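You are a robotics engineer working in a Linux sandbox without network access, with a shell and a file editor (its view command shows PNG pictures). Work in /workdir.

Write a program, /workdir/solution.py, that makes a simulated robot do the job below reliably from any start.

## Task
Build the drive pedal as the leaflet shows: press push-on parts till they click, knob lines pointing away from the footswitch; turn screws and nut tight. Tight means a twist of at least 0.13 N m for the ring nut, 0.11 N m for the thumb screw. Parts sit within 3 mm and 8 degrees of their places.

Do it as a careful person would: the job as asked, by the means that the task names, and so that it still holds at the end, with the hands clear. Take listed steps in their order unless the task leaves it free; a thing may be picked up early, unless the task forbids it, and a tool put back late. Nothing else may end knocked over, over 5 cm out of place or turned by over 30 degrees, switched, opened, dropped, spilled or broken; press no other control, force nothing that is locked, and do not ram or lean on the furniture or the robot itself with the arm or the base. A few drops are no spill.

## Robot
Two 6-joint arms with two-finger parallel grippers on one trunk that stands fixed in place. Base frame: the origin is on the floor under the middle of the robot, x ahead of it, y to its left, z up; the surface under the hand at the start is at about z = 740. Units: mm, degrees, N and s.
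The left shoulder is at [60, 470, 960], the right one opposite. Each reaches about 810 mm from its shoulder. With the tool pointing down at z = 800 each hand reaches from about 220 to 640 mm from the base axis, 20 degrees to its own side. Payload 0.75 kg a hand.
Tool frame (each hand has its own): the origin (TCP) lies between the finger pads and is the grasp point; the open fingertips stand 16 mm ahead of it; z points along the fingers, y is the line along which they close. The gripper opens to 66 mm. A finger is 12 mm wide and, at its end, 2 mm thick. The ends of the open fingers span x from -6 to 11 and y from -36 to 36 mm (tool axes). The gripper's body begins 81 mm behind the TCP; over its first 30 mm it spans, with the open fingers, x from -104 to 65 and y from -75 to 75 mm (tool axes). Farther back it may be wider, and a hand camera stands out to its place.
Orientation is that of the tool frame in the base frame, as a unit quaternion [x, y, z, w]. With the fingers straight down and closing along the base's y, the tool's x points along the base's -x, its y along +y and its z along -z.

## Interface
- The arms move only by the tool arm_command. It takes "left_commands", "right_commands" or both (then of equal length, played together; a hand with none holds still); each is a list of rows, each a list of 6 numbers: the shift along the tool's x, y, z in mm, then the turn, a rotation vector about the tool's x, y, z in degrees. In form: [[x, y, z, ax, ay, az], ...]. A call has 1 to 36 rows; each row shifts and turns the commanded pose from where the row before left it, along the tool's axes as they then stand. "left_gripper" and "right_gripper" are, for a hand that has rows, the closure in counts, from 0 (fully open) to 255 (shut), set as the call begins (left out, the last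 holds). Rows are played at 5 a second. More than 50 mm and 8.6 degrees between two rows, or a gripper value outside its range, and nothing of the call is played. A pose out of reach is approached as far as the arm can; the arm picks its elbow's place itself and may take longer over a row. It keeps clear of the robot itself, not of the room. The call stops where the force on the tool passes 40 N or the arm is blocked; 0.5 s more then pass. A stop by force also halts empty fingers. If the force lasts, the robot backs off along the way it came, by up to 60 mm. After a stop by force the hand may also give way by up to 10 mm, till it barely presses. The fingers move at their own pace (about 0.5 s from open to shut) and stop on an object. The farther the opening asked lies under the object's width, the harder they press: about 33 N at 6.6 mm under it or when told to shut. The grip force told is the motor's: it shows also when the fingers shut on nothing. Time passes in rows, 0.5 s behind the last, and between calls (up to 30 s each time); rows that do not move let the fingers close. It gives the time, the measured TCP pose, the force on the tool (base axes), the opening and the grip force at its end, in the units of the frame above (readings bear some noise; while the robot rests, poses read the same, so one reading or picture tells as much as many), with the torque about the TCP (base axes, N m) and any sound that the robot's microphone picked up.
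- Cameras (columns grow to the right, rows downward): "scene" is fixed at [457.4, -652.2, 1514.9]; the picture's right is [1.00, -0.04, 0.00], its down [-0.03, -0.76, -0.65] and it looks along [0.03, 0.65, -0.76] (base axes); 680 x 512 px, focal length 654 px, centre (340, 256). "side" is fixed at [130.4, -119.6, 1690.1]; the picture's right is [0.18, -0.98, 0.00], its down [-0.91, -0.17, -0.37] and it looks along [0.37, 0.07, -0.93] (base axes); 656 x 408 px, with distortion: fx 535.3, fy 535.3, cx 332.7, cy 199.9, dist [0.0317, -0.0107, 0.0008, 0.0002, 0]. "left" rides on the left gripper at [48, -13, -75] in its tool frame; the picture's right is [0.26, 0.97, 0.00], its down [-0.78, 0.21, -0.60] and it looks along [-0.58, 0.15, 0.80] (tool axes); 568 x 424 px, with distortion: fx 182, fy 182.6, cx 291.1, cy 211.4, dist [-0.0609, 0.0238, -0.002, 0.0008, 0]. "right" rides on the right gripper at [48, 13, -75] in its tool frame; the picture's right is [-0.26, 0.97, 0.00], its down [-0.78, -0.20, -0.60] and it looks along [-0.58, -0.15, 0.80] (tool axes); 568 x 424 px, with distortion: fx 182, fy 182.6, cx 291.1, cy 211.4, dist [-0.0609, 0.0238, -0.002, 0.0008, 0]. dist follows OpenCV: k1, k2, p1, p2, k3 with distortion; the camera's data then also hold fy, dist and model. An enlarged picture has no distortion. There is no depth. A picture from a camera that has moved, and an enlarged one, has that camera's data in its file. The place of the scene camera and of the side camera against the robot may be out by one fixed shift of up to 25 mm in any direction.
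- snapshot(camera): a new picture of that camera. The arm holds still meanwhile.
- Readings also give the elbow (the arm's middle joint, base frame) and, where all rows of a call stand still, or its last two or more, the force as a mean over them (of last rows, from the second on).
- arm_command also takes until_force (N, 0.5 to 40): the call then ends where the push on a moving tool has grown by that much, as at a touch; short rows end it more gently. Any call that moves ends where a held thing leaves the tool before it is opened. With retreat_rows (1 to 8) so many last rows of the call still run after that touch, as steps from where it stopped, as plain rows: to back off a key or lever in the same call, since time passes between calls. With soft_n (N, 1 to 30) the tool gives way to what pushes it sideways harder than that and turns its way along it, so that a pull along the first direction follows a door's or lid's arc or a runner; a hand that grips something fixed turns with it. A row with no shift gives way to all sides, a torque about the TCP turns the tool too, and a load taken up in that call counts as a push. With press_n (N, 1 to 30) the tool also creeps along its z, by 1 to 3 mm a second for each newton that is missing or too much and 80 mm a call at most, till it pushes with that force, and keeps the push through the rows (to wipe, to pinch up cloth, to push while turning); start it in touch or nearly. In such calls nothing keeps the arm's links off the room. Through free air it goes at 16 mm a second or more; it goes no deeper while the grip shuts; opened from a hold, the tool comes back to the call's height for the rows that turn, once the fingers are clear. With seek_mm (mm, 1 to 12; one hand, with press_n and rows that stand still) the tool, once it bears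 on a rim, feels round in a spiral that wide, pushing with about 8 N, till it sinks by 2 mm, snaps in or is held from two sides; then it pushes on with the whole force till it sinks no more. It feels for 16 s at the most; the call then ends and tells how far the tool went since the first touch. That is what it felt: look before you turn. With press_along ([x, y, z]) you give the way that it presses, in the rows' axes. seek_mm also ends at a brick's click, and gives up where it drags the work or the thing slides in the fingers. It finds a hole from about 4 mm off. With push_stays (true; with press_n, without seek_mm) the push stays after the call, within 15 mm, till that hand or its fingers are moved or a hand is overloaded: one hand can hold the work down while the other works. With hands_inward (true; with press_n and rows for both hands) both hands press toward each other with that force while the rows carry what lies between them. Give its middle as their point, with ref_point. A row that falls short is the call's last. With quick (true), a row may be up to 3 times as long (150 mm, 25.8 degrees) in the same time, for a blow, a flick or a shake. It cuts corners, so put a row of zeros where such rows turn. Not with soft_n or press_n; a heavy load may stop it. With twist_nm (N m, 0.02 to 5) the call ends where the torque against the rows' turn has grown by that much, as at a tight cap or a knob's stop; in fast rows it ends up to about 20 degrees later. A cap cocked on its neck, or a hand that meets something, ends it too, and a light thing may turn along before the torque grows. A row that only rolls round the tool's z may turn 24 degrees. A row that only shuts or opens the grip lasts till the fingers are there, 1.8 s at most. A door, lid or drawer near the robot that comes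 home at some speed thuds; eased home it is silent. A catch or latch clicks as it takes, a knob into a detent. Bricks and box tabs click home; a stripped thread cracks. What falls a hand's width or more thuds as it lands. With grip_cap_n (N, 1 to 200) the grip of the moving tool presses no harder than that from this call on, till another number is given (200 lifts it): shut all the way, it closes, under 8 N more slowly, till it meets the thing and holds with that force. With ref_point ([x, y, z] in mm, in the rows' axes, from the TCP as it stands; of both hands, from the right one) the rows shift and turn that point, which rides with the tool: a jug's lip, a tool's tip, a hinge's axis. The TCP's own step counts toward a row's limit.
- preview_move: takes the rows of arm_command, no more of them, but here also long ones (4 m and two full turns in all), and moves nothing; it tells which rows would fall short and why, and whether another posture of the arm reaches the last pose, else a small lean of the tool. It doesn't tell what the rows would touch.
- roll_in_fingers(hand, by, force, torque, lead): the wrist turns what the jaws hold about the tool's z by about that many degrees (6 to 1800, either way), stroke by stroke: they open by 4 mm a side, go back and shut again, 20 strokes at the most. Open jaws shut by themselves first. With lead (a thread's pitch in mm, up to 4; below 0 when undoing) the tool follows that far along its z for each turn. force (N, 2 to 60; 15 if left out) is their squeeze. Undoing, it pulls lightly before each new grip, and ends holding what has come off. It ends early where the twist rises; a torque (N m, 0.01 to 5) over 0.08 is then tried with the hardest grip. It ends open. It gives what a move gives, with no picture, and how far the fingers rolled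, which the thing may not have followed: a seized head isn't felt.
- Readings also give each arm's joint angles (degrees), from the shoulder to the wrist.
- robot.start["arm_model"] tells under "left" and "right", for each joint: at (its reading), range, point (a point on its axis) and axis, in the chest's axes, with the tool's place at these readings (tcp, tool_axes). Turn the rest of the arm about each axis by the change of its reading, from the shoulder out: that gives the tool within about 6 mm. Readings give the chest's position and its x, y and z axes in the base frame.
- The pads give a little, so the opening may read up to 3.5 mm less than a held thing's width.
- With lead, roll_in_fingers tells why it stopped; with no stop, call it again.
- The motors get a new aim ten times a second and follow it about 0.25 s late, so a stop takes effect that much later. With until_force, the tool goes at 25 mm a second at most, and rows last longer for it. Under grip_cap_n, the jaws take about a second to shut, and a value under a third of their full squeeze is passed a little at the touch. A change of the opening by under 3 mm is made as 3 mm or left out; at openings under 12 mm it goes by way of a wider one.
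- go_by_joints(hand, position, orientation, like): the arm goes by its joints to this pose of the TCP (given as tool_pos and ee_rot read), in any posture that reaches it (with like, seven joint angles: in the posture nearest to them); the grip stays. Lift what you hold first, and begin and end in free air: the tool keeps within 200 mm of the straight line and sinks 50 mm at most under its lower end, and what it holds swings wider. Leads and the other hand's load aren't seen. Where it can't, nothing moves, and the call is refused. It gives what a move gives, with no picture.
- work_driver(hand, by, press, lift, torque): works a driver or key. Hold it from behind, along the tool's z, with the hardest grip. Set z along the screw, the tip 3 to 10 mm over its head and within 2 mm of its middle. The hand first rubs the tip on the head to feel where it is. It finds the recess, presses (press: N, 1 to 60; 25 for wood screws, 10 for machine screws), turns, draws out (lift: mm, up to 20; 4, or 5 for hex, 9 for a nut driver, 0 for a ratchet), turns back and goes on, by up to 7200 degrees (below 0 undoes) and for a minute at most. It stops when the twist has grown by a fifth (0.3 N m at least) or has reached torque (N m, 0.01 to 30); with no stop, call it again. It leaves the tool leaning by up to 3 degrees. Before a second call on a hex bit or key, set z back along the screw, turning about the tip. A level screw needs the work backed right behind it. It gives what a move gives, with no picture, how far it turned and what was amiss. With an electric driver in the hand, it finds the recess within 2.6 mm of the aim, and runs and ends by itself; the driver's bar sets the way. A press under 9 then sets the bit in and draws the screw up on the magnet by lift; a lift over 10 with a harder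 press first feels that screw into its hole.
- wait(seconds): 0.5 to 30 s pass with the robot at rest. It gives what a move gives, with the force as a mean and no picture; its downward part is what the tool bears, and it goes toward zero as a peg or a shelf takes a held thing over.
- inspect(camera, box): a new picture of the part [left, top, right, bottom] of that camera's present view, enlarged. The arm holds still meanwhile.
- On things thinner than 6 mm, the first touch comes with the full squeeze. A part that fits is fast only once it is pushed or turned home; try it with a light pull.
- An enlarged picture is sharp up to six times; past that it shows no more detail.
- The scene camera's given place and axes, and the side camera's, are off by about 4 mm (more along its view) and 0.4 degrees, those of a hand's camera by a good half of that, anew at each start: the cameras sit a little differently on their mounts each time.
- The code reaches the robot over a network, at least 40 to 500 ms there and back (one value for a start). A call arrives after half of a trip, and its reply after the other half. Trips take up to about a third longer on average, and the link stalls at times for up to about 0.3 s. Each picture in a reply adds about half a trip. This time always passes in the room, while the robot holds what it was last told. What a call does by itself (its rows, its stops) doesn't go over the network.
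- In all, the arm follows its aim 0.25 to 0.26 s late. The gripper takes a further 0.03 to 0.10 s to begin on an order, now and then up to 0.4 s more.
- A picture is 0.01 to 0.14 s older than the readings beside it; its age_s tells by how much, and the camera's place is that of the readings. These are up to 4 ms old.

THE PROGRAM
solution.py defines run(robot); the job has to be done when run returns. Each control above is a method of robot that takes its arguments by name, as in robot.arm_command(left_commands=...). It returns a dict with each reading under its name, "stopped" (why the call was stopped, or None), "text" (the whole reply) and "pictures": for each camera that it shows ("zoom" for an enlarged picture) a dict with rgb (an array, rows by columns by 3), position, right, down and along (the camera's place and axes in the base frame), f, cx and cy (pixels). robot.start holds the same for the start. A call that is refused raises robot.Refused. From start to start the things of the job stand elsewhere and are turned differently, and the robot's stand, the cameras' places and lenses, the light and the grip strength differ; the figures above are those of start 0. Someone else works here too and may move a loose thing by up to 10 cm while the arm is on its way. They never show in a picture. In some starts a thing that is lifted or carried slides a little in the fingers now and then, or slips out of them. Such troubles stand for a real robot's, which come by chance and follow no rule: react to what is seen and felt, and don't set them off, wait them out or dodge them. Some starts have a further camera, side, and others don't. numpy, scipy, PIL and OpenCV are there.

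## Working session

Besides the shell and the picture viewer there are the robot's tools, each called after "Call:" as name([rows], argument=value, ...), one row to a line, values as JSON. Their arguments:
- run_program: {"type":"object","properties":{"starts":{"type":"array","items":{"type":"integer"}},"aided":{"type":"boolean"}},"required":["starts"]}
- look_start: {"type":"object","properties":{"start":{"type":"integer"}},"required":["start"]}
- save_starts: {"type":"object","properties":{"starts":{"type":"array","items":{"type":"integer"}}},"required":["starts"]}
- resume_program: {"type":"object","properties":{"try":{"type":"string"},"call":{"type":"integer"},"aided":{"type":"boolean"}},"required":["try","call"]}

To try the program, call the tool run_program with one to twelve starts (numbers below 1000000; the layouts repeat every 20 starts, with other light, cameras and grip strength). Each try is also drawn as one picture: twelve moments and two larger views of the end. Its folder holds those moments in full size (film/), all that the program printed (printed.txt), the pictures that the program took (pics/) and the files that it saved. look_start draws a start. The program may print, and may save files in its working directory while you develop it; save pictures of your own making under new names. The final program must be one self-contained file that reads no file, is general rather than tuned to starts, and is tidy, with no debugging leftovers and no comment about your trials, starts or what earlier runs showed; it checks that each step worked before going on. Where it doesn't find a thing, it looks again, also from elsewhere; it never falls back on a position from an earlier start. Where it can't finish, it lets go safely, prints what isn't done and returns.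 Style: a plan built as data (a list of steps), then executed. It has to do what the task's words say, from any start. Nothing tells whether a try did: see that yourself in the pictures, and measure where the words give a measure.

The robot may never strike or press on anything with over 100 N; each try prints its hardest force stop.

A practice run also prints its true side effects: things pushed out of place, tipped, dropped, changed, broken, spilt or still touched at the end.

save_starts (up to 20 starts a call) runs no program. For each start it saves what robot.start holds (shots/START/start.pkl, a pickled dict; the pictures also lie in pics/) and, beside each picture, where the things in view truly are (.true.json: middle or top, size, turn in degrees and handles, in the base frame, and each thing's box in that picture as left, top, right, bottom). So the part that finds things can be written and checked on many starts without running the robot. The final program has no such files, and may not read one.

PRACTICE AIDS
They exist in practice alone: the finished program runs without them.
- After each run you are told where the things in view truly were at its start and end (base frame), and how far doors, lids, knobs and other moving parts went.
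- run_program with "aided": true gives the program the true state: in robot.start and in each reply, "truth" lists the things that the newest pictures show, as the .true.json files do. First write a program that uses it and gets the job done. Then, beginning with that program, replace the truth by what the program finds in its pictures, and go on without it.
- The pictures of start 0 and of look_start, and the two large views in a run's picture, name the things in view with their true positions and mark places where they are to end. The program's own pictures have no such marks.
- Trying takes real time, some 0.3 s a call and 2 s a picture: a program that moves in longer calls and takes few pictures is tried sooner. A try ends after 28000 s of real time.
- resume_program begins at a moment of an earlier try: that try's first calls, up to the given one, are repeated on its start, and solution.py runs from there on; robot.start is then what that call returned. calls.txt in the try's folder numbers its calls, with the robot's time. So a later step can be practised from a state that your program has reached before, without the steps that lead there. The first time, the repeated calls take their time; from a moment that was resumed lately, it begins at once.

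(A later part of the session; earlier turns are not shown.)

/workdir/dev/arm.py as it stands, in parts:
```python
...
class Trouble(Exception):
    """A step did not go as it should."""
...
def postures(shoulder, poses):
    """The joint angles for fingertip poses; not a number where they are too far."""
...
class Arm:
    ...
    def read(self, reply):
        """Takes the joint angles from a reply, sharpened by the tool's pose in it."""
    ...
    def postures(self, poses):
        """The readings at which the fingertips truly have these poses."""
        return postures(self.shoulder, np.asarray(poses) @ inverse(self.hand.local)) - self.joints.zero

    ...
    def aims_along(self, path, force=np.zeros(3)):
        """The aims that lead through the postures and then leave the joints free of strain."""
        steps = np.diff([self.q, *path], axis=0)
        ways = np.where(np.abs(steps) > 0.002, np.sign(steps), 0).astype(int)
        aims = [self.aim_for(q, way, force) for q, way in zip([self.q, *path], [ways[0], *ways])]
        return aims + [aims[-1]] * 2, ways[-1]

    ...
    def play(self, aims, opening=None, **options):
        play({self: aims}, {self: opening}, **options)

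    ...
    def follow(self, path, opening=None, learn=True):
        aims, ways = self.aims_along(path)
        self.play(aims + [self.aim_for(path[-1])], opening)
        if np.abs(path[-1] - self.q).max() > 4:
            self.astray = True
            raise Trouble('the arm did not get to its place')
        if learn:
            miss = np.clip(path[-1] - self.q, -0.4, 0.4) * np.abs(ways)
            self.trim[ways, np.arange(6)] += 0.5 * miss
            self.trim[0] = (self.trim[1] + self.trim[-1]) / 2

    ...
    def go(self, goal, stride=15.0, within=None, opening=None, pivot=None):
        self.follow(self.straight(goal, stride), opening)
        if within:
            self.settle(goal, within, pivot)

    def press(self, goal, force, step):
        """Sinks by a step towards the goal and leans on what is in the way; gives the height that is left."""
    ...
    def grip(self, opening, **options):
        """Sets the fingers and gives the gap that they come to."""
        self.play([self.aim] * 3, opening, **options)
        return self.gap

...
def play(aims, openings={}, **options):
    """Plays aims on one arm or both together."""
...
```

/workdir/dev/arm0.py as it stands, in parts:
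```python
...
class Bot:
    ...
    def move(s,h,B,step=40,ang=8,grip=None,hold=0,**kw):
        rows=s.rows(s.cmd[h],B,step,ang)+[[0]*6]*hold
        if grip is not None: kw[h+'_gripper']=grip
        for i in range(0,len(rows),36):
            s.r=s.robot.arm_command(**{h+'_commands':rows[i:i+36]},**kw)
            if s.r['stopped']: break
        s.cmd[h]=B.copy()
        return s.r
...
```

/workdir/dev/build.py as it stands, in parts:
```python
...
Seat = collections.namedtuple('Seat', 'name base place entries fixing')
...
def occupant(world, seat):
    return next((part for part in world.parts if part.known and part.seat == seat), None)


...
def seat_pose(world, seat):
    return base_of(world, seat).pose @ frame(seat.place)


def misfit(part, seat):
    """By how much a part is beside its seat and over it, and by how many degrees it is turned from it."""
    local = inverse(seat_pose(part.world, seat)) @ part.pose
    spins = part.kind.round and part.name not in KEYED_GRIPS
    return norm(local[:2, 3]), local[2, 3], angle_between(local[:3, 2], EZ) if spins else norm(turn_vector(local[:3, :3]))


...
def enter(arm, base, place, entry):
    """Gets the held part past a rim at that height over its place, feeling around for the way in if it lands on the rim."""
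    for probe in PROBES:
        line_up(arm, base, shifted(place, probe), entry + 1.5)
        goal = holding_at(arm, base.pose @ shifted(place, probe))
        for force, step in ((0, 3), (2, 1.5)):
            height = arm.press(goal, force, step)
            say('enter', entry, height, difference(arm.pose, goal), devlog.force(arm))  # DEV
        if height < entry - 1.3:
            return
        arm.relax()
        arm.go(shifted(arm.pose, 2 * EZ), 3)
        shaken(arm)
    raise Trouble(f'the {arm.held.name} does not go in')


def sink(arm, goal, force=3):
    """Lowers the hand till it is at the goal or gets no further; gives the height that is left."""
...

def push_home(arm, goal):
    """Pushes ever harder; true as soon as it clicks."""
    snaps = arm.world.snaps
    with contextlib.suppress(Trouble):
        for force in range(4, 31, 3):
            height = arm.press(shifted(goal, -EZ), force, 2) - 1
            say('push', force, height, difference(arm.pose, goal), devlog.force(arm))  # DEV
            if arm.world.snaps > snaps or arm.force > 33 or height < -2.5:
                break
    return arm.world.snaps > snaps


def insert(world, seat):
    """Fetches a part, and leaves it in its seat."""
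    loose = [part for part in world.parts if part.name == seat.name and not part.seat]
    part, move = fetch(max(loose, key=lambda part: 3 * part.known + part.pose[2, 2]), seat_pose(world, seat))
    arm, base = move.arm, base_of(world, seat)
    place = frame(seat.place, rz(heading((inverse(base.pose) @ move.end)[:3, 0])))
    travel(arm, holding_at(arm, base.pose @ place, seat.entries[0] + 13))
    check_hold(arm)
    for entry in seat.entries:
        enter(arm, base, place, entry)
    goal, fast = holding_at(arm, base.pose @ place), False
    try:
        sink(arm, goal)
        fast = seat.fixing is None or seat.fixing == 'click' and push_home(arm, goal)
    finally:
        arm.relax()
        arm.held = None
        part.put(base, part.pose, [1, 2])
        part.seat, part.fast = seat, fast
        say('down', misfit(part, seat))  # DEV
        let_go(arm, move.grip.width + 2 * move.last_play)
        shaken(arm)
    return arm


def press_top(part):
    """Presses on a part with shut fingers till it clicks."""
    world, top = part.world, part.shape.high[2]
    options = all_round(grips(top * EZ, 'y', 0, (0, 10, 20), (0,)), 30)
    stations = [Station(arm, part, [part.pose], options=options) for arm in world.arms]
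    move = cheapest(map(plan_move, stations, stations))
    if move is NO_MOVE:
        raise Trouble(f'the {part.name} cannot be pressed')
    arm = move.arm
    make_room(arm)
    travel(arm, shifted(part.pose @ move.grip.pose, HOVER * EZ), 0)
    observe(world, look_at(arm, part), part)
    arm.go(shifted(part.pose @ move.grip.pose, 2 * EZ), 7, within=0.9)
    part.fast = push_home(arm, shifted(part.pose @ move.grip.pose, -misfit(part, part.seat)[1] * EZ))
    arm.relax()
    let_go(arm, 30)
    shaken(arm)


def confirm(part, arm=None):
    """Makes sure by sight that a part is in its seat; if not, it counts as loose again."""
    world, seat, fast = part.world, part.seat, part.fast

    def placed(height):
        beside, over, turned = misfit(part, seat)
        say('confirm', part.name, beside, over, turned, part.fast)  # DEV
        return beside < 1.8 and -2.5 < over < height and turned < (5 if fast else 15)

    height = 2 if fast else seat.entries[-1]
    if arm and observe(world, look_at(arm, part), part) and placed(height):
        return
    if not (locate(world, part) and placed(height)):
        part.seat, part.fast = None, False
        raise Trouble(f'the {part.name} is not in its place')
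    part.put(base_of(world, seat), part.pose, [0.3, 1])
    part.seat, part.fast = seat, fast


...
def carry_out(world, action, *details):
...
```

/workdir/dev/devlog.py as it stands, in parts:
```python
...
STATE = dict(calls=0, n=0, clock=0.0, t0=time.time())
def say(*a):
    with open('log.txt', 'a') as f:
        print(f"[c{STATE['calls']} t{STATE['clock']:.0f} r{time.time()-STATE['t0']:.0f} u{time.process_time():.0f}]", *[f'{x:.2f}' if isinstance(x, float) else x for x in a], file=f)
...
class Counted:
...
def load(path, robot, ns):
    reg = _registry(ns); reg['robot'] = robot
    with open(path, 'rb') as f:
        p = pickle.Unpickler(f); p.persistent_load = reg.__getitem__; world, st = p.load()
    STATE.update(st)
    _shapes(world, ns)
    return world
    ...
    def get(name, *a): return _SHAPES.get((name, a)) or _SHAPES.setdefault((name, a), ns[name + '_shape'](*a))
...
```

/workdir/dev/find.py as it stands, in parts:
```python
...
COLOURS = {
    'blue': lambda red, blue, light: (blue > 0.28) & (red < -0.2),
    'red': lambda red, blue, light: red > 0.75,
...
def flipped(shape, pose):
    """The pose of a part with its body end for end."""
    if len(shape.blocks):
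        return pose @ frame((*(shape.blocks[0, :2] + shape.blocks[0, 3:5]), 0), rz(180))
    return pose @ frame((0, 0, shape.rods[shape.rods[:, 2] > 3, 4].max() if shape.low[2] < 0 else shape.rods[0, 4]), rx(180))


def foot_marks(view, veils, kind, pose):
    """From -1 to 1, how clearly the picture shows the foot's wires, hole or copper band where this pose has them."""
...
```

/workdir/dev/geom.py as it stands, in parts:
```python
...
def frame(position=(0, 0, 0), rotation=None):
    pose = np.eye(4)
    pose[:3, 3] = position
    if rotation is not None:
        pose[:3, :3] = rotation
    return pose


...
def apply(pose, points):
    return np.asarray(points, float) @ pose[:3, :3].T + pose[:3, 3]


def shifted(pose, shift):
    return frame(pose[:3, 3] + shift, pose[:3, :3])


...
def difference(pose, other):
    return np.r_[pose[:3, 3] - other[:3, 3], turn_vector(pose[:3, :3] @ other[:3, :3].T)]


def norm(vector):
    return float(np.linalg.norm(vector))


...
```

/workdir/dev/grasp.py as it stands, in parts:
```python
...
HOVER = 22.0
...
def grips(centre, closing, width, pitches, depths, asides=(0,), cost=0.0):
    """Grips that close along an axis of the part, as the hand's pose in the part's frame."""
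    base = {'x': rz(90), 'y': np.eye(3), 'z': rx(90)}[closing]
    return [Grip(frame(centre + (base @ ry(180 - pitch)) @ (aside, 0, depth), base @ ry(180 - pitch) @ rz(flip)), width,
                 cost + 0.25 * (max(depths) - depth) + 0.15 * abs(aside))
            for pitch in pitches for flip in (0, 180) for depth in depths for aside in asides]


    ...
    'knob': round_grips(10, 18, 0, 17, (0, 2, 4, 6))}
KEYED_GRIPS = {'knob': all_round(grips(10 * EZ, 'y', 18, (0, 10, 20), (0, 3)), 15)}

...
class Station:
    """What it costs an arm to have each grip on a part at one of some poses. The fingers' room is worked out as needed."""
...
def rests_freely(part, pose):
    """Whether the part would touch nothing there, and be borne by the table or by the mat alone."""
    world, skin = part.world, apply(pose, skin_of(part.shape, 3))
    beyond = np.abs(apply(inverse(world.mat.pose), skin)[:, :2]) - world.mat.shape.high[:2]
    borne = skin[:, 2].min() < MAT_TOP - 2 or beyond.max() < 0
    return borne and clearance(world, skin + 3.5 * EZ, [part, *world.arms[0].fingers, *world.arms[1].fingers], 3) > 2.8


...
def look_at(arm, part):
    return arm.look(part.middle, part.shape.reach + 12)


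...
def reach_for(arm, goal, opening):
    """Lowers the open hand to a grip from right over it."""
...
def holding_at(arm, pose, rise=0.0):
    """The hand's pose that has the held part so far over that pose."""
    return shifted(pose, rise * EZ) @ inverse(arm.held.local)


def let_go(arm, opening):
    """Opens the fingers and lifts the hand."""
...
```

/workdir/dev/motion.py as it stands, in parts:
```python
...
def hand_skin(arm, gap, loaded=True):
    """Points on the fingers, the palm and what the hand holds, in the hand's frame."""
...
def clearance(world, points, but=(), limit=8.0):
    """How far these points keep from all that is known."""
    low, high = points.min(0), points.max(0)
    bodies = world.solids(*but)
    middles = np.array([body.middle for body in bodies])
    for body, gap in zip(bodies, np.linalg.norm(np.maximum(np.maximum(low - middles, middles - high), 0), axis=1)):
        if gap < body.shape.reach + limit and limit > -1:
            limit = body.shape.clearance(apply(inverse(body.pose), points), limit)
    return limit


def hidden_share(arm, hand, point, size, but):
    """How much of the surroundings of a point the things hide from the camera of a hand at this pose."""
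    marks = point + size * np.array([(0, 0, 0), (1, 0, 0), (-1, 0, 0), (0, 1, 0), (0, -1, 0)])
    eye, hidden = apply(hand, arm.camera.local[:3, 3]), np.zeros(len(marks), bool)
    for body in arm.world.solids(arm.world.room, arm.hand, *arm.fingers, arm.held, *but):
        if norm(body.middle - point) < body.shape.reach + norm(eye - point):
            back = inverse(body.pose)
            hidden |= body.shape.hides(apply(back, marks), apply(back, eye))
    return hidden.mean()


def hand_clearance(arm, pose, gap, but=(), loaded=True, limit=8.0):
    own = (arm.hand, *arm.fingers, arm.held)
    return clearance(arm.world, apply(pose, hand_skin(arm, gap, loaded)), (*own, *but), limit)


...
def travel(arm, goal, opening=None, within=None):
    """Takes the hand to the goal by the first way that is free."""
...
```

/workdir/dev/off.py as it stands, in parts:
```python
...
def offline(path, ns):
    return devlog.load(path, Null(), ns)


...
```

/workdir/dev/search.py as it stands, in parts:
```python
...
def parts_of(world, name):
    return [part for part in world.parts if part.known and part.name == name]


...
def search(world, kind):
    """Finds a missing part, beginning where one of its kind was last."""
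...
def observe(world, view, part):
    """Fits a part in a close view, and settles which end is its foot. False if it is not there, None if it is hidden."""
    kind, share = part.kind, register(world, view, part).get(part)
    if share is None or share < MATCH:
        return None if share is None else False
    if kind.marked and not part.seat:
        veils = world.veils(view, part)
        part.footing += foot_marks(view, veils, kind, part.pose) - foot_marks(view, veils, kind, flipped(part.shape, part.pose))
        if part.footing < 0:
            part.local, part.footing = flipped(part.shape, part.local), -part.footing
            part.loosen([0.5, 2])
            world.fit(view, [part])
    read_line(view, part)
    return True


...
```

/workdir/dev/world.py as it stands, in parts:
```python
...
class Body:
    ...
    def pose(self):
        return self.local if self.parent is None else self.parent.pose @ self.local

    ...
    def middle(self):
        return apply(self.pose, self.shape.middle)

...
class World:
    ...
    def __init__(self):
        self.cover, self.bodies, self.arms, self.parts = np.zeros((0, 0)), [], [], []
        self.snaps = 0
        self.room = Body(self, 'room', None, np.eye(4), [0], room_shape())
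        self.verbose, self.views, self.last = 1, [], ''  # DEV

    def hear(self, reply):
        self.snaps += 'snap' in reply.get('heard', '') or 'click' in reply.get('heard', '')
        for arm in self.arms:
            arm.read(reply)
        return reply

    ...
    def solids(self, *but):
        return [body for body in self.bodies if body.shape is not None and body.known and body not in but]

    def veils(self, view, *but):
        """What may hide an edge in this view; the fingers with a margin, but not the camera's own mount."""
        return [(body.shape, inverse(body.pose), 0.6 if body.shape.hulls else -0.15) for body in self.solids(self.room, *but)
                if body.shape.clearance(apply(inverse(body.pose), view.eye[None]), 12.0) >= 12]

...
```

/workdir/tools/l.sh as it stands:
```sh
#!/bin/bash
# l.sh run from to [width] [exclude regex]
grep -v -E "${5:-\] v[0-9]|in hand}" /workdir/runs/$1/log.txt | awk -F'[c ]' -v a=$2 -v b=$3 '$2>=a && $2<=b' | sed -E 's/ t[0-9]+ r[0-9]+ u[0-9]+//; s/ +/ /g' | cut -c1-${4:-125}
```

```bash
cd /workdir; python3 - <<'E'
def sub(path, old, new, count=1):
    s=open(path).read()
    assert s.count(old)>=1, (path, old)
    open(path,'w').write(s.replace(old,new,count))
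sub('dev/find.py', "(blue > 0.28) & (red < -0.2)", "(blue > 0.26) & (blue - red > 0.48)")
sub('dev/motion.py', """    own = (arm.hand, *arm.fingers, arm.held)
    return clearance(arm.world, apply(pose, hand_skin(arm, gap, loaded)), (*own, *but), limit)""",
"""    return clearance(arm.world, apply(pose, hand_skin(arm, gap, loaded)), but, limit)""")
sub('dev/motion.py', "    bodies = world.solids(*but)\n", "    bodies = world.standing(*but)\n")
sub('dev/motion.py', "arm.world.solids(arm.world.room, arm.hand, *arm.fingers, arm.held, *but)", "arm.world.standing(arm.world.room, *but)")
sub('dev/motion.py', "How far these points keep from all that is known.", "How far these points keep from all that is known to stand about.")
sub('dev/world.py', "    def veils(self", '''    def standing(self, *but):
        """The solids other than the hands and what they hold."""
        return self.solids(*but, *[body for arm in self.arms for body in (arm.hand, *arm.fingers, arm.held)])

    def veils(self''')
sub('dev/grasp.py', "[part, *world.arms[0].fingers, *world.arms[1].fingers], 3)", "[part], 3)")
sub('dev/search.py', """        part.footing += foot_marks(view, veils, kind, part.pose) - foot_marks(view, veils, kind, flipped(part.shape, part.pose))
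""", """        for sign, pose in ((1, part.pose), (-1, flipped(part.shape, part.pose))):
            racked = pose[2, 2] > 0.8 and any(norm(apply(world.mat.pose, seat) - pose[:3, 3]) < 6 for seat in kind.seats)
            part.footing += sign * (foot_marks(view, veils, kind, pose) + 3 * racked)
""")
sub('dev/arm.py', """            self.astray = True
            raise Trouble('the arm did not""", """            self.astray = True
            say('lag', path[-1], self.q, path[0], len(path))  # DEV
            raise Trouble('the arm did not""")
s=open('dev/build.py').read()
s=s.replace('''def push_home(arm, goal):
    """Pushes ever harder; true as soon as it clicks."""
    snaps = arm.world.snaps
    with contextlib.suppress(Trouble):
        for force in range(4, 31, 3):
            height = arm.press(shifted(goal, -EZ), force, 2) - 1
            say('push', force, height, difference(arm.pose, goal), devlog.force(arm))  # DEV
            if arm.world.snaps > snaps or arm.force > 33 or height < -2.5:
                break
    return arm.world.snaps > snaps
''','''def push_home(arm, goal):
    """Pushes ever harder, till a click has been heard."""
    with contextlib.suppress(Trouble):
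        for force in range(4, 31, 3):
            if arm.world.clicked or arm.force > 33 or arm.pose[2, 3] - goal[2, 3] < -2.5:
                return
            arm.press(shifted(goal, -EZ), force, 2)
            say('push', force, difference(arm.pose, goal), devlog.force(arm))  # DEV
''')
s=s.replace('''    for entry in seat.entries:
        enter(arm, base, place, entry)
    goal, fast = holding_at(arm, base.pose @ place), False
    try:
        sink(arm, goal)
        fast = seat.fixing is None or seat.fixing == 'click' and push_home(arm, goal)
    finally:''','''    world.clicked = False
    for entry in seat.entries:
        enter(arm, base, place, entry)
    goal = holding_at(arm, base.pose @ place)
    try:
        sink(arm, goal)
        if seat.fixing == 'click':
            push_home(arm, goal)
    finally:''')
s=s.replace("part.seat, part.fast = seat, fast\n        say('down'","part.seat, part.fast = seat, seat.fixing is None or seat.fixing == 'click' and world.clicked\n        say('down'")
s=s.replace('''    arm.go(shifted(part.pose @ move.grip.pose, 2 * EZ), 7, within=0.9)
    part.fast = push_home(arm, shifted(part.pose @ move.grip.pose, -misfit(part, part.seat)[1] * EZ))
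''','''    world.clicked = False
    arm.go(shifted(part.pose @ move.grip.pose, 2 * EZ), 7, within=0.9)
    push_home(arm, shifted(part.pose @ move.grip.pose, -misfit(part, part.seat)[1] * EZ))
    part.fast = world.clicked
''')
s=s.replace("        if height < entry - 1.3:\n","        if height < entry - 1.3 or arm.world.clicked:\n")
open('dev/build.py','w').write(s)
sub('dev/world.py', "        self.snaps += 'snap' in reply.get('heard', '') or 'click' in reply.get('heard', '')\n", "        self.clicked |= any(sound in reply.get('heard', '') for sound in ('snap', 'click'))\n")
sub('dev/world.py', "        self.snaps = 0\n", "        self.clicked = False\n")
sub('dev/devlog.py', "    STATE.update(st)\n", "    STATE.update(st); world.clicked = False\n")
E
cat > /tmp/s.py <<'E'
import sys,time,os; sys.path.insert(0,'/workdir/dev')
import build as M, devlog, off, numpy as np
from build import *
os.chdir('/tmp'); devlog.STATE['offline']=True
for run in ('037_start23','037_start22'):
  w=off.offline(f'/workdir/runs/{run}/s8.state',vars(M))
  print([(p.middle.round(),p.pose[:3,2].round(1)) for p in parts_of(w,'screw')])
  sc=parts_of(w,'screw')[0]; arm=w.arms[1]
  for x in (-90,90):
    seat=w.plate.pose@frame((x,0,9.5))
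    opts=grips(9*EZ,'y',16,(0,10,20,30,40),(1.5,))
    spins=np.arange(0,360,10)
    st=Station(arm,sc,[seat@frame(rotation=rz(a)) for a in spins],options=opts)
    for g,o in enumerate(opts):
        row=''
        for k in range(36):
            h=st.poses[k]@o.pose
            c=min(hand_clearance(arm,h,gap,[sc],False,3) for gap in (16,22))
            row+=('.' if not np.isfinite(st.costs[g,k]) else '#' if c<0.8 else str(min(int(st.costs[g,k]),9)))
        print(x,o.pose[:3,2].round(1),o.pose[:3,0].round(1),row)
E
python3 /tmp/s.py
```

```text
[(array([ 444., -413.,  757.]), array([-0.8,  0.6,  0. ])), (array([ 376., -358.,  758.]), array([-0.2, -1. ,  0. ]))]
-90 [ 0.  0. -1.] [-1.  0. -0.] ######################...###########
-90 [ 0.  0. -1.] [1. 0. 0.] ####...#############################
-90 [ 0.2  0.  -1. ] [-1.   0.  -0.2] ######################...###########
-90 [ 0.2  0.  -1. ] [1.  0.  0.2] #####..#############################
-90 [ 0.3  0.  -0.9] [-0.9  0.  -0.3] ###.....#############.....##########
-90 [ 0.3  0.  -0.9] [0.9 0.  0.3] ###.....############################
-90 [ 0.5  0.  -0.9] [-0.9  0.  -0.5] ###.....#############.....##########
-90 [ 0.5  0.  -0.9] [0.9 0.  0.5] ###.....############################
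-90 [ 0.6  0.  -0.8] [-0.8  0.  -0.6] ####...##############.....##########
-90 [ 0.6  0.  -0.8] [0.8 0.  0.6] #####.##############################
90 [ 0.  0. -1.] [-1.  0. -0.] ####################...#############
90 [ 0.  0. -1.] [1. 0. 0.] ##...###############################
90 [ 0.2  0.  -1. ] [-1.   0.  -0.2] ####################....############
90 [ 0.2  0.  -1. ] [1.  0.  0.2] ###..#############0#################
90 [ 0.3  0.  -0.9] [-0.9  0.  -0.3] ##################1#....############
90 [ 0.3  0.  -0.9] [0.9 0.  0.3] ###..############112################
90 [ 0.5  0.  -0.9] [-0.9  0.  -0.5] ##....###########3........##########
90 [ 0.5  0.  -0.9] [0.9 0.  0.5] ##....##########2..........#########
90 [ 0.6  0.  -0.8] [-0.8  0.  -0.6] ##....##########............########
90 [ 0.6  0.  -0.8] [0.8 0.  0.6] ##....#########..............#######
[(array([ 475., -458.,  757.]), array([-1. ,  0.2,  0. ])), (array([ 688., -270.,  744.]), array([-0.5,  0.9, -0.1]))]
-90 [ 0.  0. -1.] [-1.  0. -0.] #####################...############
-90 [ 0.  0. -1.] [1. 0. 0.] ###...##############################
-90 [ 0.2  0.  -1. ] [-1.   0.  -0.2] #####################....###########
-90 [ 0.2  0.  -1. ] [1.  0.  0.2] ####..##############################
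-90 [ 0.3  0.  -0.9] [-0.9  0.  -0.3] 1#.....#############.....###########
-90 [ 0.3  0.  -0.9] [0.9 0.  0.3] ##.....#############################
-90 [ 0.5  0.  -0.9] [-0.9  0.  -0.5] ##.....#############.....###########
-90 [ 0.5  0.  -0.9] [0.9 0.  0.5] ##.....#############################
-90 [ 0.6  0.  -0.8] [-0.8  0.  -0.6] ###...##############.....###########
-90 [ 0.6  0.  -0.8] [0.8 0.  0.6] ####.###############################
90 [ 0.  0. -1.] [-1.  0. -0.] ####################...#############
90 [ 0.  0. -1.] [1. 0. 0.] ##...###############################
90 [ 0.2  0.  -1. ] [-1.   0.  -0.2] ####################...#############
90 [ 0.2  0.  -1. ] [1.  0.  0.2] ##...#############0#################
90 [ 0.3  0.  -0.9] [-0.9  0.  -0.3] ##################2#...#############
90 [ 0.3  0.  -0.9] [0.9 0.  0.3] ###.#############223...#############
90 [ 0.5  0.  -0.9] [-0.9  0.  -0.5] ##...###########...........#########
90 [ 0.5  0.  -0.9] [0.9 0.  0.5] ##...###########...........#########
90 [ 0.6  0.  -0.8] [-0.8  0.  -0.6] #....##########.............########
90 [ 0.6  0.  -0.8] [0.8 0.  0.6] #....#########..............########
```

```bash
cd /workdir
python3 - <<'E'
import cv2,json,numpy as np,glob
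acc=[]
xs=np.arange(150,900,1.5); ys=np.arange(540,-660,-1.5)
for s in range(20):
    f=glob.glob(f'shots/{s}/pics/*scene.png')[0]; d=json.load(open(f[:-4]+'.json')); im=cv2.imread(f)
    X,Y=np.meshgrid(xs,ys); P=np.stack([X,Y,0*X+745],-1)-d['position']
    z=P@d['along']; u=P@d['right']/z*d['f']+d['cx']; v=P@d['down']/z*d['f']+d['cy']
    o=cv2.remap(im,u.astype('f'),v.astype('f'),1)
    def px(x,y): return int((x-150)/1.5),int((540-y)/1.5)
    cv2.rectangle(o,px(310,75),px(540,-485),(0,255,255),2)
    acc.append(cv2.resize(o[380:],None,fx=.5,fy=.5,interpolation=cv2.INTER_AREA))
cv2.imwrite('view/s.png',np.vstack([np.hstack(acc[i:i+5]) for i in range(0,20,5)]))
E
```

```text
(no output)
```

View /workdir/view/s.png

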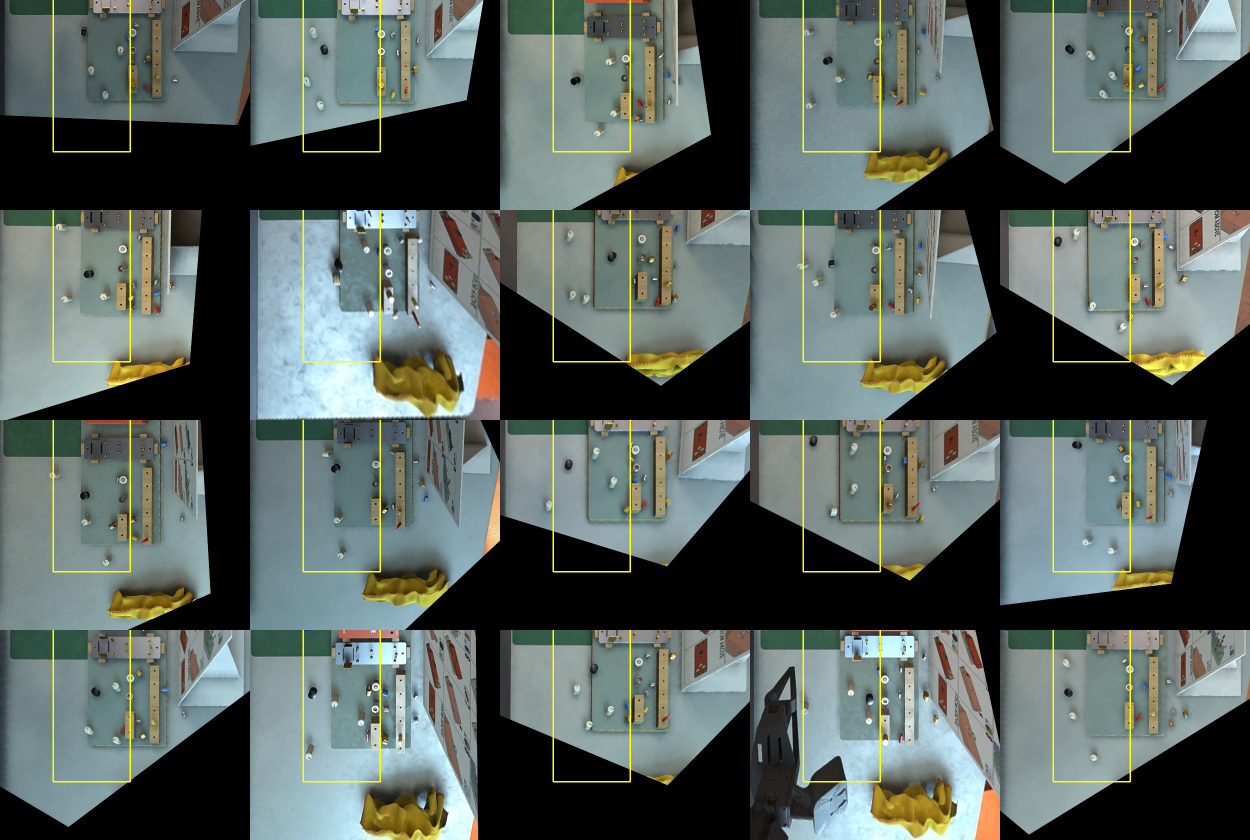

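```bash
cd /workdir; cat > /tmp/s.py <<'E'
import sys,time,os; sys.path.insert(0,'/workdir/dev')
import build as M, devlog, off, numpy as np
from build import *
os.chdir('/tmp'); devlog.STATE['offline']=True
w=off.offline(f'/workdir/runs/037_start23/s8.state',vars(M))
sc=parts_of(w,'screw')[0]; arm=w.arms[1]
for x,mx in ((90,378),(-90,425)):
    w.mat.local[0,3]=mx
    seat=w.plate.pose@frame((x,0,9.5))
    opts=[g for g in grips(9.5*EZ,'y',16,(10,15,20,25,30),(1.5,),(-3,-1.5)) if g.pose[0,0]>0]
    spins=np.arange(-60,61,5)+(180 if x>0 else 0)
    st=Station(arm,sc,[seat@frame(rotation=rz(a)) for a in spins],options=opts)
    for g,o in enumerate(opts):
        row=''
        for k in range(len(spins)):
            h=st.poses[k]@o.pose
            c=min(hand_clearance(arm,h,gap,[sc],False,3) for gap in (16,20))
            row+=('.' if not np.isfinite(st.costs[g,k]) else '#' if c<0.8 else str(min(int(st.costs[g,k]),9)))
        print(x,o.pose[:3,2].round(2),o.pose[:3,3].round(1),row)
E
python3 /tmp/s.py;  sed -i 's/(-3,-1.5)/(3,1.5)/' /tmp/s.py; python3 /tmp/s.py
```

```text
90 [ 0.17  0.   -0.98] [3.2 0.  8.5] #########################
90 [ 0.17  0.   -0.98] [1.7 0.  8.3] ############0############
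90 [ 0.26  0.   -0.97] [3.3 0.  8.8] ###########00############
90 [ 0.26  0.   -0.97] [1.8 0.  8.4] ###########000###########
90 [ 0.34  0.   -0.94] [3.3 0.  9.1] ###########111###########
90 [ 0.34  0.   -0.94] [1.9 0.  8.6] ##########11111##########
90 [ 0.42  0.   -0.91] [3.4 0.  9.4] ###########223...........
90 [ 0.42  0.   -0.91] [2.  0.  8.8] ##########2233...........
90 [ 0.5   0.   -0.87] [3.3 0.  9.7] ##########...............
90 [ 0.5   0.   -0.87] [2. 0. 9.] ##########...............
-90 [ 0.17  0.   -0.98] [3.2 0.  8.5] ####################....#
-90 [ 0.17  0.   -0.98] [1.7 0.  8.3] ############0#######....#
-90 [ 0.26  0.   -0.97] [3.3 0.  8.8] ####################...##
-90 [ 0.26  0.   -0.97] [1.8 0.  8.4] ############0#######...##
-90 [ 0.34  0.   -0.94] [3.3 0.  9.1] ###################......
-90 [ 0.34  0.   -0.94] [1.9 0.  8.6] ###################......
-90 [ 0.42  0.   -0.91] [3.4 0.  9.4] #################........
-90 [ 0.42  0.   -0.91] [2.  0.  8.8] #################........
-90 [ 0.5   0.   -0.87] [3.3 0.  9.7] #################........
-90 [ 0.5   0.   -0.87] [2. 0. 9.] #################........
90 [ 0.17  0.   -0.98] [-2.7  0.   7.5] #########0000000#########
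90 [ 0.17  0.   -0.98] [-1.2  0.   7.8] ##########00000##########
90 [ 0.26  0.   -0.97] [-2.5  0.   7.3] ########000000011########
90 [ 0.26  0.   -0.97] [-1.1  0.   7.7] #########0000000#########
90 [ 0.34  0.   -0.94] [-2.3  0.   7.1] #######00111122222#######
90 [ 0.34  0.   -0.94] [-0.9  0.   7.6] ########011111222########
90 [ 0.42  0.   -0.91] [-2.1  0.   6.9] ######1112233............
90 [ 0.42  0.   -0.91] [-0.7  0.   7.5] #######112223............
90 [ 0.5   0.   -0.87] [-1.8  0.   6.7] #####11223...............
90 [ 0.5   0.   -0.87] [-0.5  0.   7.5] ######1223...............
-90 [ 0.17  0.   -0.98] [-2.7  0.   7.5] ##########00000#####....#
-90 [ 0.17  0.   -0.98] [-1.2  0.   7.8] ###########000######....#
-90 [ 0.26  0.   -0.97] [-2.5  0.   7.3] ####################...##
-90 [ 0.26  0.   -0.97] [-1.1  0.   7.7] ####################...##
-90 [ 0.34  0.   -0.94] [-2.3  0.   7.1] ##################.......
-90 [ 0.34  0.   -0.94] [-0.9  0.   7.6] ##################.......
-90 [ 0.42  0.   -0.91] [-2.1  0.   6.9] #################........
-90 [ 0.42  0.   -0.91] [-0.7  0.   7.5] #################........
-90 [ 0.5   0.   -0.87] [-1.8  0.   6.7] #################........
-90 [ 0.5   0.   -0.87] [-0.5  0.   7.5] #################........
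```

```bash
cd /workdir; python3 - <<'E'
s=open('dev/build.py').read()
s=s.replace('''def confirm(part''','''def plan_strokes(arm, part):
    """The grip, and the spins of the seat from first to last, with which the fingers can turn a part the farthest."""
    seat, spins, best = seat_pose(part.world, part.seat), np.arange(0, 360, 5), (-np.inf, None, None)
    station = Station(arm, part, [seat @ frame(rotation=rz(-spin)) for spin in spins], options=TURNING_GRIPS[part.name])
    for grip, costs in zip(station.options, station.costs):
        free = [np.isfinite(cost) and hand_clearance(arm, pose @ grip.pose, grip.width + 4, [part], False, 2) > 0.8
                for pose, cost in zip(station.poses, costs)]
        for first in range(len(spins)):
            run = [k % len(spins) for k in itertools.takewhile(lambda k: free[k % len(spins)], range(first, first + 31))]
            if len(run) > 3:
                best = max(best, (len(run) - costs[run].max(), grip, -spins[first] - 5.0 * np.arange(len(run))), key=lambda plan: plan[0])
    if best[1] is None:
        raise Trouble(f'there is no room to turn the {part.name}')
    return best[1:]


def swing(arm, hands, opening, force=0.0):
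    """Sets the fingers, and then takes the hand through these poses."""
    aims = arm.aims_along(arm.postures(hands), -force * EZ)[0]
    arm.play([arm.aim] * 3 + aims, opening)


def confirm(part''')
open('dev/build.py','w').write(s)
s=open('dev/grasp.py').read()
s=s.replace('''KEYED_GRIPS = {''','''TURNING_GRIPS = {'screw': grips(9.5 * EZ, 'y', 16, (10, 15, 20, 25, 30), (1.5,), (3,)),
                 'nut': grips(4.5 * EZ, 'y', 19, (0, 10), (1.5,))}
KEYED_GRIPS = {''')
open('dev/grasp.py','w').write(s)
E
cat > solution.py <<'E'
import sys, os; sys.path.insert(0,'/workdir/dev')
import build as M, devlog
from build import *
def tr(name):
    return [{k:v for k,v in t.items() if k not in('box','size','name')} for t in devlog.STATE.get('truth',[]) if name in t.get('name','')]
def run(robot):
    devlog.STATE.update(limit=900, patience=3)
    st=os.getcwd().split('_')[-1]
    w=devlog.load(f'/workdir/runs/037_{st}/s8.state', devlog.Counted(robot), vars(M))
    seat=Seat('screw','plate',(90,0,9.5),(7.9,),'thread')
    arm=carry_out(w,insert,seat); part=occupant(w,seat)
    confirm(part,arm); say(tr('screw'))
    grip,spins=plan_strokes(arm,part); say('plan',grip.pose[:3,2],grip.pose[:3,0],spins)
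    hands=lambda rise=0: np.array([shifted(seat_pose(w,seat)@frame(rotation=rz(s))@grip.pose,rise*EZ) for s in spins])
    travel(arm,hands(HOVER)[0],21); observe(w,look_at(arm,part),part)
    reach_for(arm,hands()[0],21)
    hard=0
    for k in range(45):
        swing(arm,hands(),0,3)
        r=devlog.STATE['moved']
        say('stroke',k,'twist',float(arm.twist),'lag6',float(arm.aim[5]-arm.q[5]),'gap',arm.gap,difference(arm.pose,hands()[-1]),r['right_moment'],devlog.force(arm))
        hard+=arm.twist>0.12
        swing(arm,hands()[::-1],21)
        if k%3==0 or hard:
            observe(w,look_at(arm,part),part); say('  seen',np.array(misfit(part,seat)),difference(arm.pose,hands()[0]),float(arm.twist),tr('screw'))
        if hard>5: break
    let_go(arm,21)
E
```

```text
(no output)
```

Call:
resume_program(try="037_start23", call=333, aided=true)

```text
start 23: the program crashed; ended at 1028 s after 82 calls; force stops 0; side effects: pj screw0 is still touched; picture: runs/038_start23/film.png
truly, at the start (base frame, mm): block battery middle [406.0, 165.0, 754.0], turned 84.0 degrees; circuit board middle [562.0, 150.0, 780.0], turned -134.0 degrees; pedal shell middle [530.0, 40.0, 766.0], turned -90.0 degrees; nylon washer middle [545.0, -150.0, 758.0], turned -90.0 degrees; transistor middle [571.0, -133.0, 753.0], turned 179.0 degrees; transistor middle [709.0, -262.0, 745.0], turned -79.0 degrees; transistor middle [654.0, -181.0, 744.0], turned -3.0 degrees; blue capacitor middle [667.0, -126.0, 745.0], turned 16.0 degrees; yellow capacitor middle [668.0, -304.0, 745.0], turned 84.0 degrees; red lamp middle [615.0, -320.0, 770.0], turned -90.0 degrees; ring nut middle [545.0, -205.0, 761.0], turned -90.0 degrees; footswitch cap middle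 [388.0, -210.0, 746.0], turned 154.0 degrees; pointer knob middle [335.0, -124.0, 748.0], turned -157.0 degrees; pointer knob middle [434.0, -256.0, 757.0], turned 156.0 degrees; pointer knob middle [341.0, -336.0, 748.0], turned -168.0 degrees; thumb screw middle [521.0, -247.0, 757.0], turned 167.0 degrees
truly, at the end (base frame, mm): block battery middle [278.0, 13.0, 757.0], turned -91.0 degrees; circuit board middle [391.0, -172.0, 786.0], turned -90.0 degrees; pedal shell middle [376.0, -172.0, 773.0], turned -89.0 degrees; nylon washer middle [395.0, -261.0, 758.0], turned -89.0 degrees; transistor middle [424.0, -243.0, 754.0], turned 1.0 degrees; transistor middle [709.0, -262.0, 745.0], turned -79.0 degrees; transistor middle [654.0, -181.0, 744.0], turned -3.0 degrees; blue capacitor middle [667.0, -126.0, 745.0], turned 16.0 degrees; yellow capacitor middle [668.0, -304.0, 745.0], turned 84.0 degrees; red lamp middle [468.0, -429.0, 770.0], turned -89.0 degrees; ring nut middle [396.0, -316.0, 761.0], turned -89.0 degrees; footswitch cap middle [286.0, -438.0, 755.0], turned 81.0 degrees; pointer knob middle [280.0, -266.0, 757.0], turned -90.0 degrees; pointer knob middle [286.0, -369.0, 757.0], turned 157.0 degrees; pointer knob middle [331.0, -317.0, 757.0], turned -91.0 degrees; thumb screw middle [467.0, -171.0, 765.0], turned -135.0 degrees
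dev time limit
```

```bash
cd /workdir; grep -v -E '\] v[0-9]|in hand' runs/038_start23/log.txt | sed -E 's/ u[0-9]+//; s/ +/ /g' | cut -c1-220 | tail -48
```

```text
[c337 t849 r712] direct screw inf
[c337 t849 r719] by stopover 9.19
[c337 t849 r719] take screw right cost 9.19 z [ 0. 1. -0.] [-0. -0.01 -1. ] [0. 3. 2.] [ 377.86 -358.1 756.36]
[c345 t878 r735] at grip [-0.27 -0.21 -0.23 0.56 -0.3 -0.51]
[c346 t880 r739] gap 18.20 20
[c351 t894 r751] set down [-0.04 1.05 -0.15 0.24 -0.1 -0.11]
[c357 t906 r761] direct screw 8.10
[c357 t906 r761] take screw right cost 8.10 z [ 0.64 0. -0.77] [-0.01 0.78 -0.62] [-1.53 0. 5.71] [ 563.57 -269.43 748.36]
[c366 t932 r776] at grip [ 0.4 -0.66 -0.07 -0.4 -0.22 -0.27]
[c367 t934 r777] gap 14.50 16
[c378 t958 r808] lined up [-0.02 1.89 1.31 -0.36 -0.17 0. ]
[c384 t968 r817] lined up [-0.06 -0.44 0.51 -0.21 -0.09 0.22]
[c385 t970 r822] enter 7.90 8.15 [ 0.43 -0.16 8.15 -0.16 -0.19 0.17] F [-11 -5 5] model [-23 -9 12]
[c386 t972 r830] enter 7.90 8.24 [ 1.47 0.88 8.24 0.09 -0.28 0.2 ] F [-13 -6 7] model [-6 -2 11]
[c394 t984 r850] lined up [ 0.94 0.11 0.31 -0.13 0.13 0.25]
[c400 t994 r860] lined up [ 0.23 0.17 0.12 0.03 0.18 -0.02]
[c401 t996 r863] enter 7.90 5.85 [ 0.13 -0.63 5.85 0.05 0.14 0.19] F [-8 -2 2] model [-20 -8 11]
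[c402 t998 r870] enter 7.90 4.53 [ 0.26 -0.56 4.53 0.19 0.05 0.3 ] F [-2 -2 6] model [-20 -8 12]
[c403 t1000 r877] sink 3 4.44 [ 0.45 -0.43 4.44 0.28 0.07 0.14] F [ 0 -4 13] model [-31 -12 18]
[c404 t1002 r881] down (0.38894038855010143, 4.643716831958159, 0.33805489457718246)
[c407 t1006 r887] confirm screw 0.32 4.83 1.45 False
[c407 t1006 r887] [{'centre': [466.0, -171.0, 765.0], 'yaw': -86.0, 'tilt': 1, 'foot_top_z': [755.0, 775.0]}]
[c407 t1006 r888] plan [ 0.34 0. -0.94] [0.94 0. 0.34] [-155. -160. -165. -170. -175. -180. -185. -190. -195. -200. -205.]
[c414 t1024 r898] at grip [ 0.68 0.11 0.39 0.1 -0.07 0.01]
[c415 t1028 r912] stroke 0 twist 0.03 lag6 -0.27 gap 14.20 [ 1.02 0.3 0.29 0.11 -0.49 -0.32] [-0.27, 0.24, 0.11] F [13 7 0] model [14 8 -4]
```

```bash
cd /workdir; sed -i "s/STATE.update(st); world.clicked = False/STATE.update(st, t0=time.time()); world.clicked = False/" dev/devlog.py
```

```text
(no output)
```

Call:
resume_program(try="037_start23", call=333, aided=true)

```text
start 23: the program crashed; ended at 1199 s after 121 calls; force stops 0; side effects: pj shell is still touched; pj screw0 is still touched; picture: runs/039_start23/film.png
truly, at the start (base frame, mm): block battery middle [406.0, 165.0, 754.0], turned 84.0 degrees; circuit board middle [562.0, 150.0, 780.0], turned -134.0 degrees; pedal shell middle [530.0, 40.0, 766.0], turned -90.0 degrees; nylon washer middle [545.0, -150.0, 758.0], turned -90.0 degrees; transistor middle [571.0, -133.0, 753.0], turned 179.0 degrees; transistor middle [709.0, -262.0, 745.0], turned -79.0 degrees; transistor middle [654.0, -181.0, 744.0], turned -3.0 degrees; blue capacitor middle [667.0, -126.0, 745.0], turned 16.0 degrees; yellow capacitor middle [668.0, -304.0, 745.0], turned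 84.0 degrees; red lamp middle [615.0, -320.0, 770.0], turned -90.0 degrees; ring nut middle [545.0, -205.0, 761.0], turned -90.0 degrees; footswitch cap middle [388.0, -210.0, 746.0], turned 154.0 degrees; pointer knob middle [335.0, -124.0, 748.0], turned -157.0 degrees; pointer knob middle [434.0, -256.0, 757.0], turned 156.0 degrees; pointer knob middle [341.0, -336.0, 748.0], turned -168.0 degrees; thumb screw middle [521.0, -247.0, 757.0], turned 167.0 degrees
truly, at the end (base frame, mm): block battery middle [280.0, 11.0, 757.0], turned -91.0 degrees; circuit board middle [394.0, -175.0, 786.0], turned -90.0 degrees; pedal shell middle [378.0, -176.0, 773.0], turned -90.0 degrees; nylon washer middle [395.0, -265.0, 758.0], turned -89.0 degrees; transistor middle [424.0, -248.0, 754.0], turned 0.0 degrees; transistor middle [709.0, -262.0, 745.0], turned -79.0 degrees; transistor middle [654.0, -181.0, 744.0], turned -3.0 degrees; blue capacitor middle [667.0, -126.0, 745.0], turned 16.0 degrees; yellow capacitor middle [668.0, -304.0, 745.0], turned 84.0 degrees; red lamp middle [465.0, -435.0, 770.0], turned -81.0 degrees; ring nut middle [395.0, -320.0, 761.0], turned -89.0 degrees; pointer knob middle [280.0, -269.0, 757.0], turned -90.0 degrees; pointer knob middle [286.0, -372.0, 757.0], turned 157.0 degrees; pointer knob middle [331.0, -321.0, 757.0], turned -91.0 degrees; thumb screw middle [469.0, -174.0, 763.0], turned -55.0 degrees; thumb screw middle [441.0, -417.0, 757.0], turned 50.0 degrees
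dev time limit
```

```bash
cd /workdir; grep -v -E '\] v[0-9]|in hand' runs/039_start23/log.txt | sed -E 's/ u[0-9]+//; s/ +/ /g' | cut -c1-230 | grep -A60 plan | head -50
```

```text
[c395 t985 r180] plan [ 0.34 0. -0.94] [0.94 0. 0.34] [-155. -160. -165. -170. -175. -180. -185. -190. -195. -200. -205.]
[c404 t1006 r195] at grip [ 0.69 0.27 2.72 0.17 -0.08 0.03]
[c405 t1011 r209] stroke 0 twist 0.00 lag6 0.03 gap 14.20 [ 0.9 0.16 2.87 0.32 -0.19 -0.21] [-0.29, 0.23, 0.15] F [12 6 1] model [10 5 -3]
[c407 t1015 r221] seen [0.4 5.29 0.09] [-1.12 -2.45 -3.29 -0.39 0.36 0.22] 0.01 [{'centre': [467.0, -171.0, 765.0], 'yaw': -136.0, 'tilt': 0, 'foot_top_z': [755.0, 775.0]}]
[c408 t1020 r241] stroke 1 twist -0.14 lag6 0.27 gap 14.20 [-1.63 1.01 -3.4 -0.01 0.26 0.35] [0.06, 0.09, 0.15] F [12 7 -4] model [ 33 18 -10]
[c410 t1029 r272] stroke 2 twist -0.01 lag6 0.24 gap 14.50 [-1.7 1.5 -3.49 0.13 0.27 0.24] [-0.08, 0.22, 0.09] F [12 9 -3] model [ 30 16 -10]
[c412 t1037 r304] stroke 3 twist -0.00 lag6 0.25 gap 14.20 [-1.68 0.7 -3.51 0.21 0.08 0.01] [-0.22, 0.13, 0.11] F [13 9 -4] model [ 7 4 -8]
[c414 t1042 r321] seen [0.42 5.32 0.31] [-1.04 -2.92 -3.37 -0.21 0.5 0.14] 0.01 [{'centre': [467.0, -171.0, 765.0], 'yaw': 80.0, 'tilt': 0, 'foot_top_z': [755.0, 774.0]}]
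[c415 t1046 r341] stroke 4 twist -0.06 lag6 0.35 gap 14.50 [-1.69 1.43 -3.29 0.06 0.3 0.47] [-0.07, 0.09, 0.11] F [10 8 -3] model [ 41 22 -11]
[c417 t1055 r375] stroke 5 twist -0.01 lag6 0.18 gap 14.50 [-1.75 1.5 -3.37 0.09 -0.02 0.18] [-0.13, 0.26, 0.11] F [12 8 -3] model [14 8 -8]
[c419 t1064 r406] stroke 6 twist -0.01 lag6 0.38 gap 14.20 [-2.15 0.69 -3.29 0.14 0.16 0.29] [-0.05, 0.29, 0.09] F [10 9 -2] model [12 7 -8]
[c421 t1068 r424] seen [0.4 5.28 0.4 ] [-0.89 -3.39 -3.21 -0.3 0.35 0.4 ] 0.00 [{'centre': [467.0, -172.0, 764.0], 'yaw': -63.0, 'tilt': 0, 'foot_top_z': [755.0, 774.0]}]
[c422 t1074 r442] stroke 7 twist -0.01 lag6 0.23 gap 14.50 [-1.59 0.53 -3.4 0.12 -0.15 0.12] [-0.2, 0.18, 0.12] F [13 10 -4] model [ 8 5 -8]
[c424 t1082 r475] stroke 8 twist -0.04 lag6 0.57 gap 14.20 [-2.12 0.1 -3.09 0.03 0.13 0.6 ] [-0.17, -0.01, 0.1] F [11 8 -5] model [15 8 -8]
[c426 t1091 r510] stroke 9 twist 0.04 lag6 0.49 gap 14.50 [-2.15 -0.35 -3.55 0.2 -0.04 0.18] [-0.18, 0.25, 0.08] F [12 9 -2] model [-10 -5 -7]
[c428 t1095 r527] seen [0.39 5.21 0.47] [-0.97 -3.67 -3.36 -0.34 0.13 0.21] 0.03 [{'centre': [467.0, -173.0, 764.0], 'yaw': 158.0, 'tilt': 0, 'foot_top_z': [754.0, 774.0]}]
[c429 t1100 r547] stroke 10 twist 0.05 lag6 0.22 gap 14.20 [-1.76 0.33 -3.38 0.17 -0.32 -0.01] [0.01, -0.13, -0.09] F [ 5 5 -5] model [-2 0 -7]
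[c431 t1109 r581] stroke 11 twist -0.13 lag6 0.57 gap 14.50 [-1.98 -0.06 -3.53 -0.07 0.08 0.68] [0.01, 0.08, 0.15] F [11 8 -2] model [18 10 -9]
[c433 t1118 r615] stroke 12 twist -0.13 lag6 0.60 gap 14.20 [-1.82 -0.41 -3.34 0.08 -0.05 0.47] [0.08, 0.2, 0.15] F [10 8 -2] model [ 1 1 -7]
[c435 t1122 r631] seen [0.38 5.16 0.49] [-0.82 -3.68 -3.29 -0.45 0.22 0.22] 0.01 [{'centre': [467.0, -173.0, 764.0], 'yaw': 20.0, 'tilt': 0, 'foot_top_z': [754.0, 773.0]}]
[c436 t1127 r646] stroke 13 twist 0.01 lag6 0.08 gap 14.50 [-1.52 -0.72 -3.38 -0.01 -0.49 -0.1 ] [-0.15, 0.25, 0.09] F [12 10 -4] model [-12 -6 -6]
[c438 t1136 r674] stroke 14 twist -0.08 lag6 0.55 gap 14.50 [-1.68 -1.05 -3.55 -0.18 -0.17 0.61] [0.01, 0.21, 0.13] F [12 7 -2] model [ 3 2 -7]
[c440 t1145 r705] stroke 15 twist -0.05 lag6 0.58 gap 14.50 [-1.27 -1.97 -3.35 -0.1 -0.15 0.44] [-0.04, 0.18, 0.1] F [11 7 -3] model [-4 -2 -7]
[c442 t1149 r721] seen [0.38 5.16 0.5 ] [-0.17 -6.04 -3.41 -0.34 -0.02 0.39] -0.01 [{'centre': [467.0, -175.0, 763.0], 'yaw': -121.0, 'tilt': 0, 'foot_top_z': [754.0, 773.0]}]
[c443 t1154 r738] stroke 16 twist -0.00 lag6 0.38 gap 14.50 [-0.8 -2.16 -3.45 -0.21 -0.27 0.27] [-0.16, 0.3, 0.12] F [12 8 -3] model [-5 -3 -6]
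[c445 t1163 r769] stroke 17 twist -0.03 lag6 0.38 gap 14.20 [-0.8 -2.32 -3.46 -0.04 -0.5 0.03] [0.04, -0.19, -0.02] F [ 2 3 -4] model [-26 -14 -5]
[c447 t1172 r799] stroke 18 twist 0.01 lag6 0.29 gap 14.50 [-0.26 -2.64 -3.43 -0.11 -0.39 -0.03] [-0.1, 0.23, 0.07] F [11 7 -2] model [-15 -8 -6]
[c449 t1176 r817] seen [0.37 5.17 0.5 ] [-0.58 -6.83 -3.24 -0.56 -0.1 0.2 ] 0.03 [{'centre': [467.0, -175.0, 763.0], 'yaw': 91.0, 'tilt': 0, 'foot_top_z': [753.0, 773.0]}]
[c450 t1181 r837] stroke 19 twist -0.13 lag6 0.60 gap 14.50 [-0.93 -2.61 -3.64 -0.16 -0.19 0.44] [0.05, 0.24, 0.17] F [10 6 -2] model [-5 -3 -7]
[c452 t1190 r871] stroke 20 twist -0.06 lag6 0.61 gap 14.20 [-0.57 -2.5 -3.63 -0.13 -0.56 0.41] [-0.14, 0.2, 0.16] F [11 8 -1] model [-18 -10 -5]
[c454 t1199 r904] stroke 21 twist -0.00 lag6 0.60 gap 14.50 [ 0.06 -1.45 -3.47 0.02 -0.67 0.38] [-0.17, 0.19, 0.1] F [10 7 -4] model [-12 -6 -6]
```

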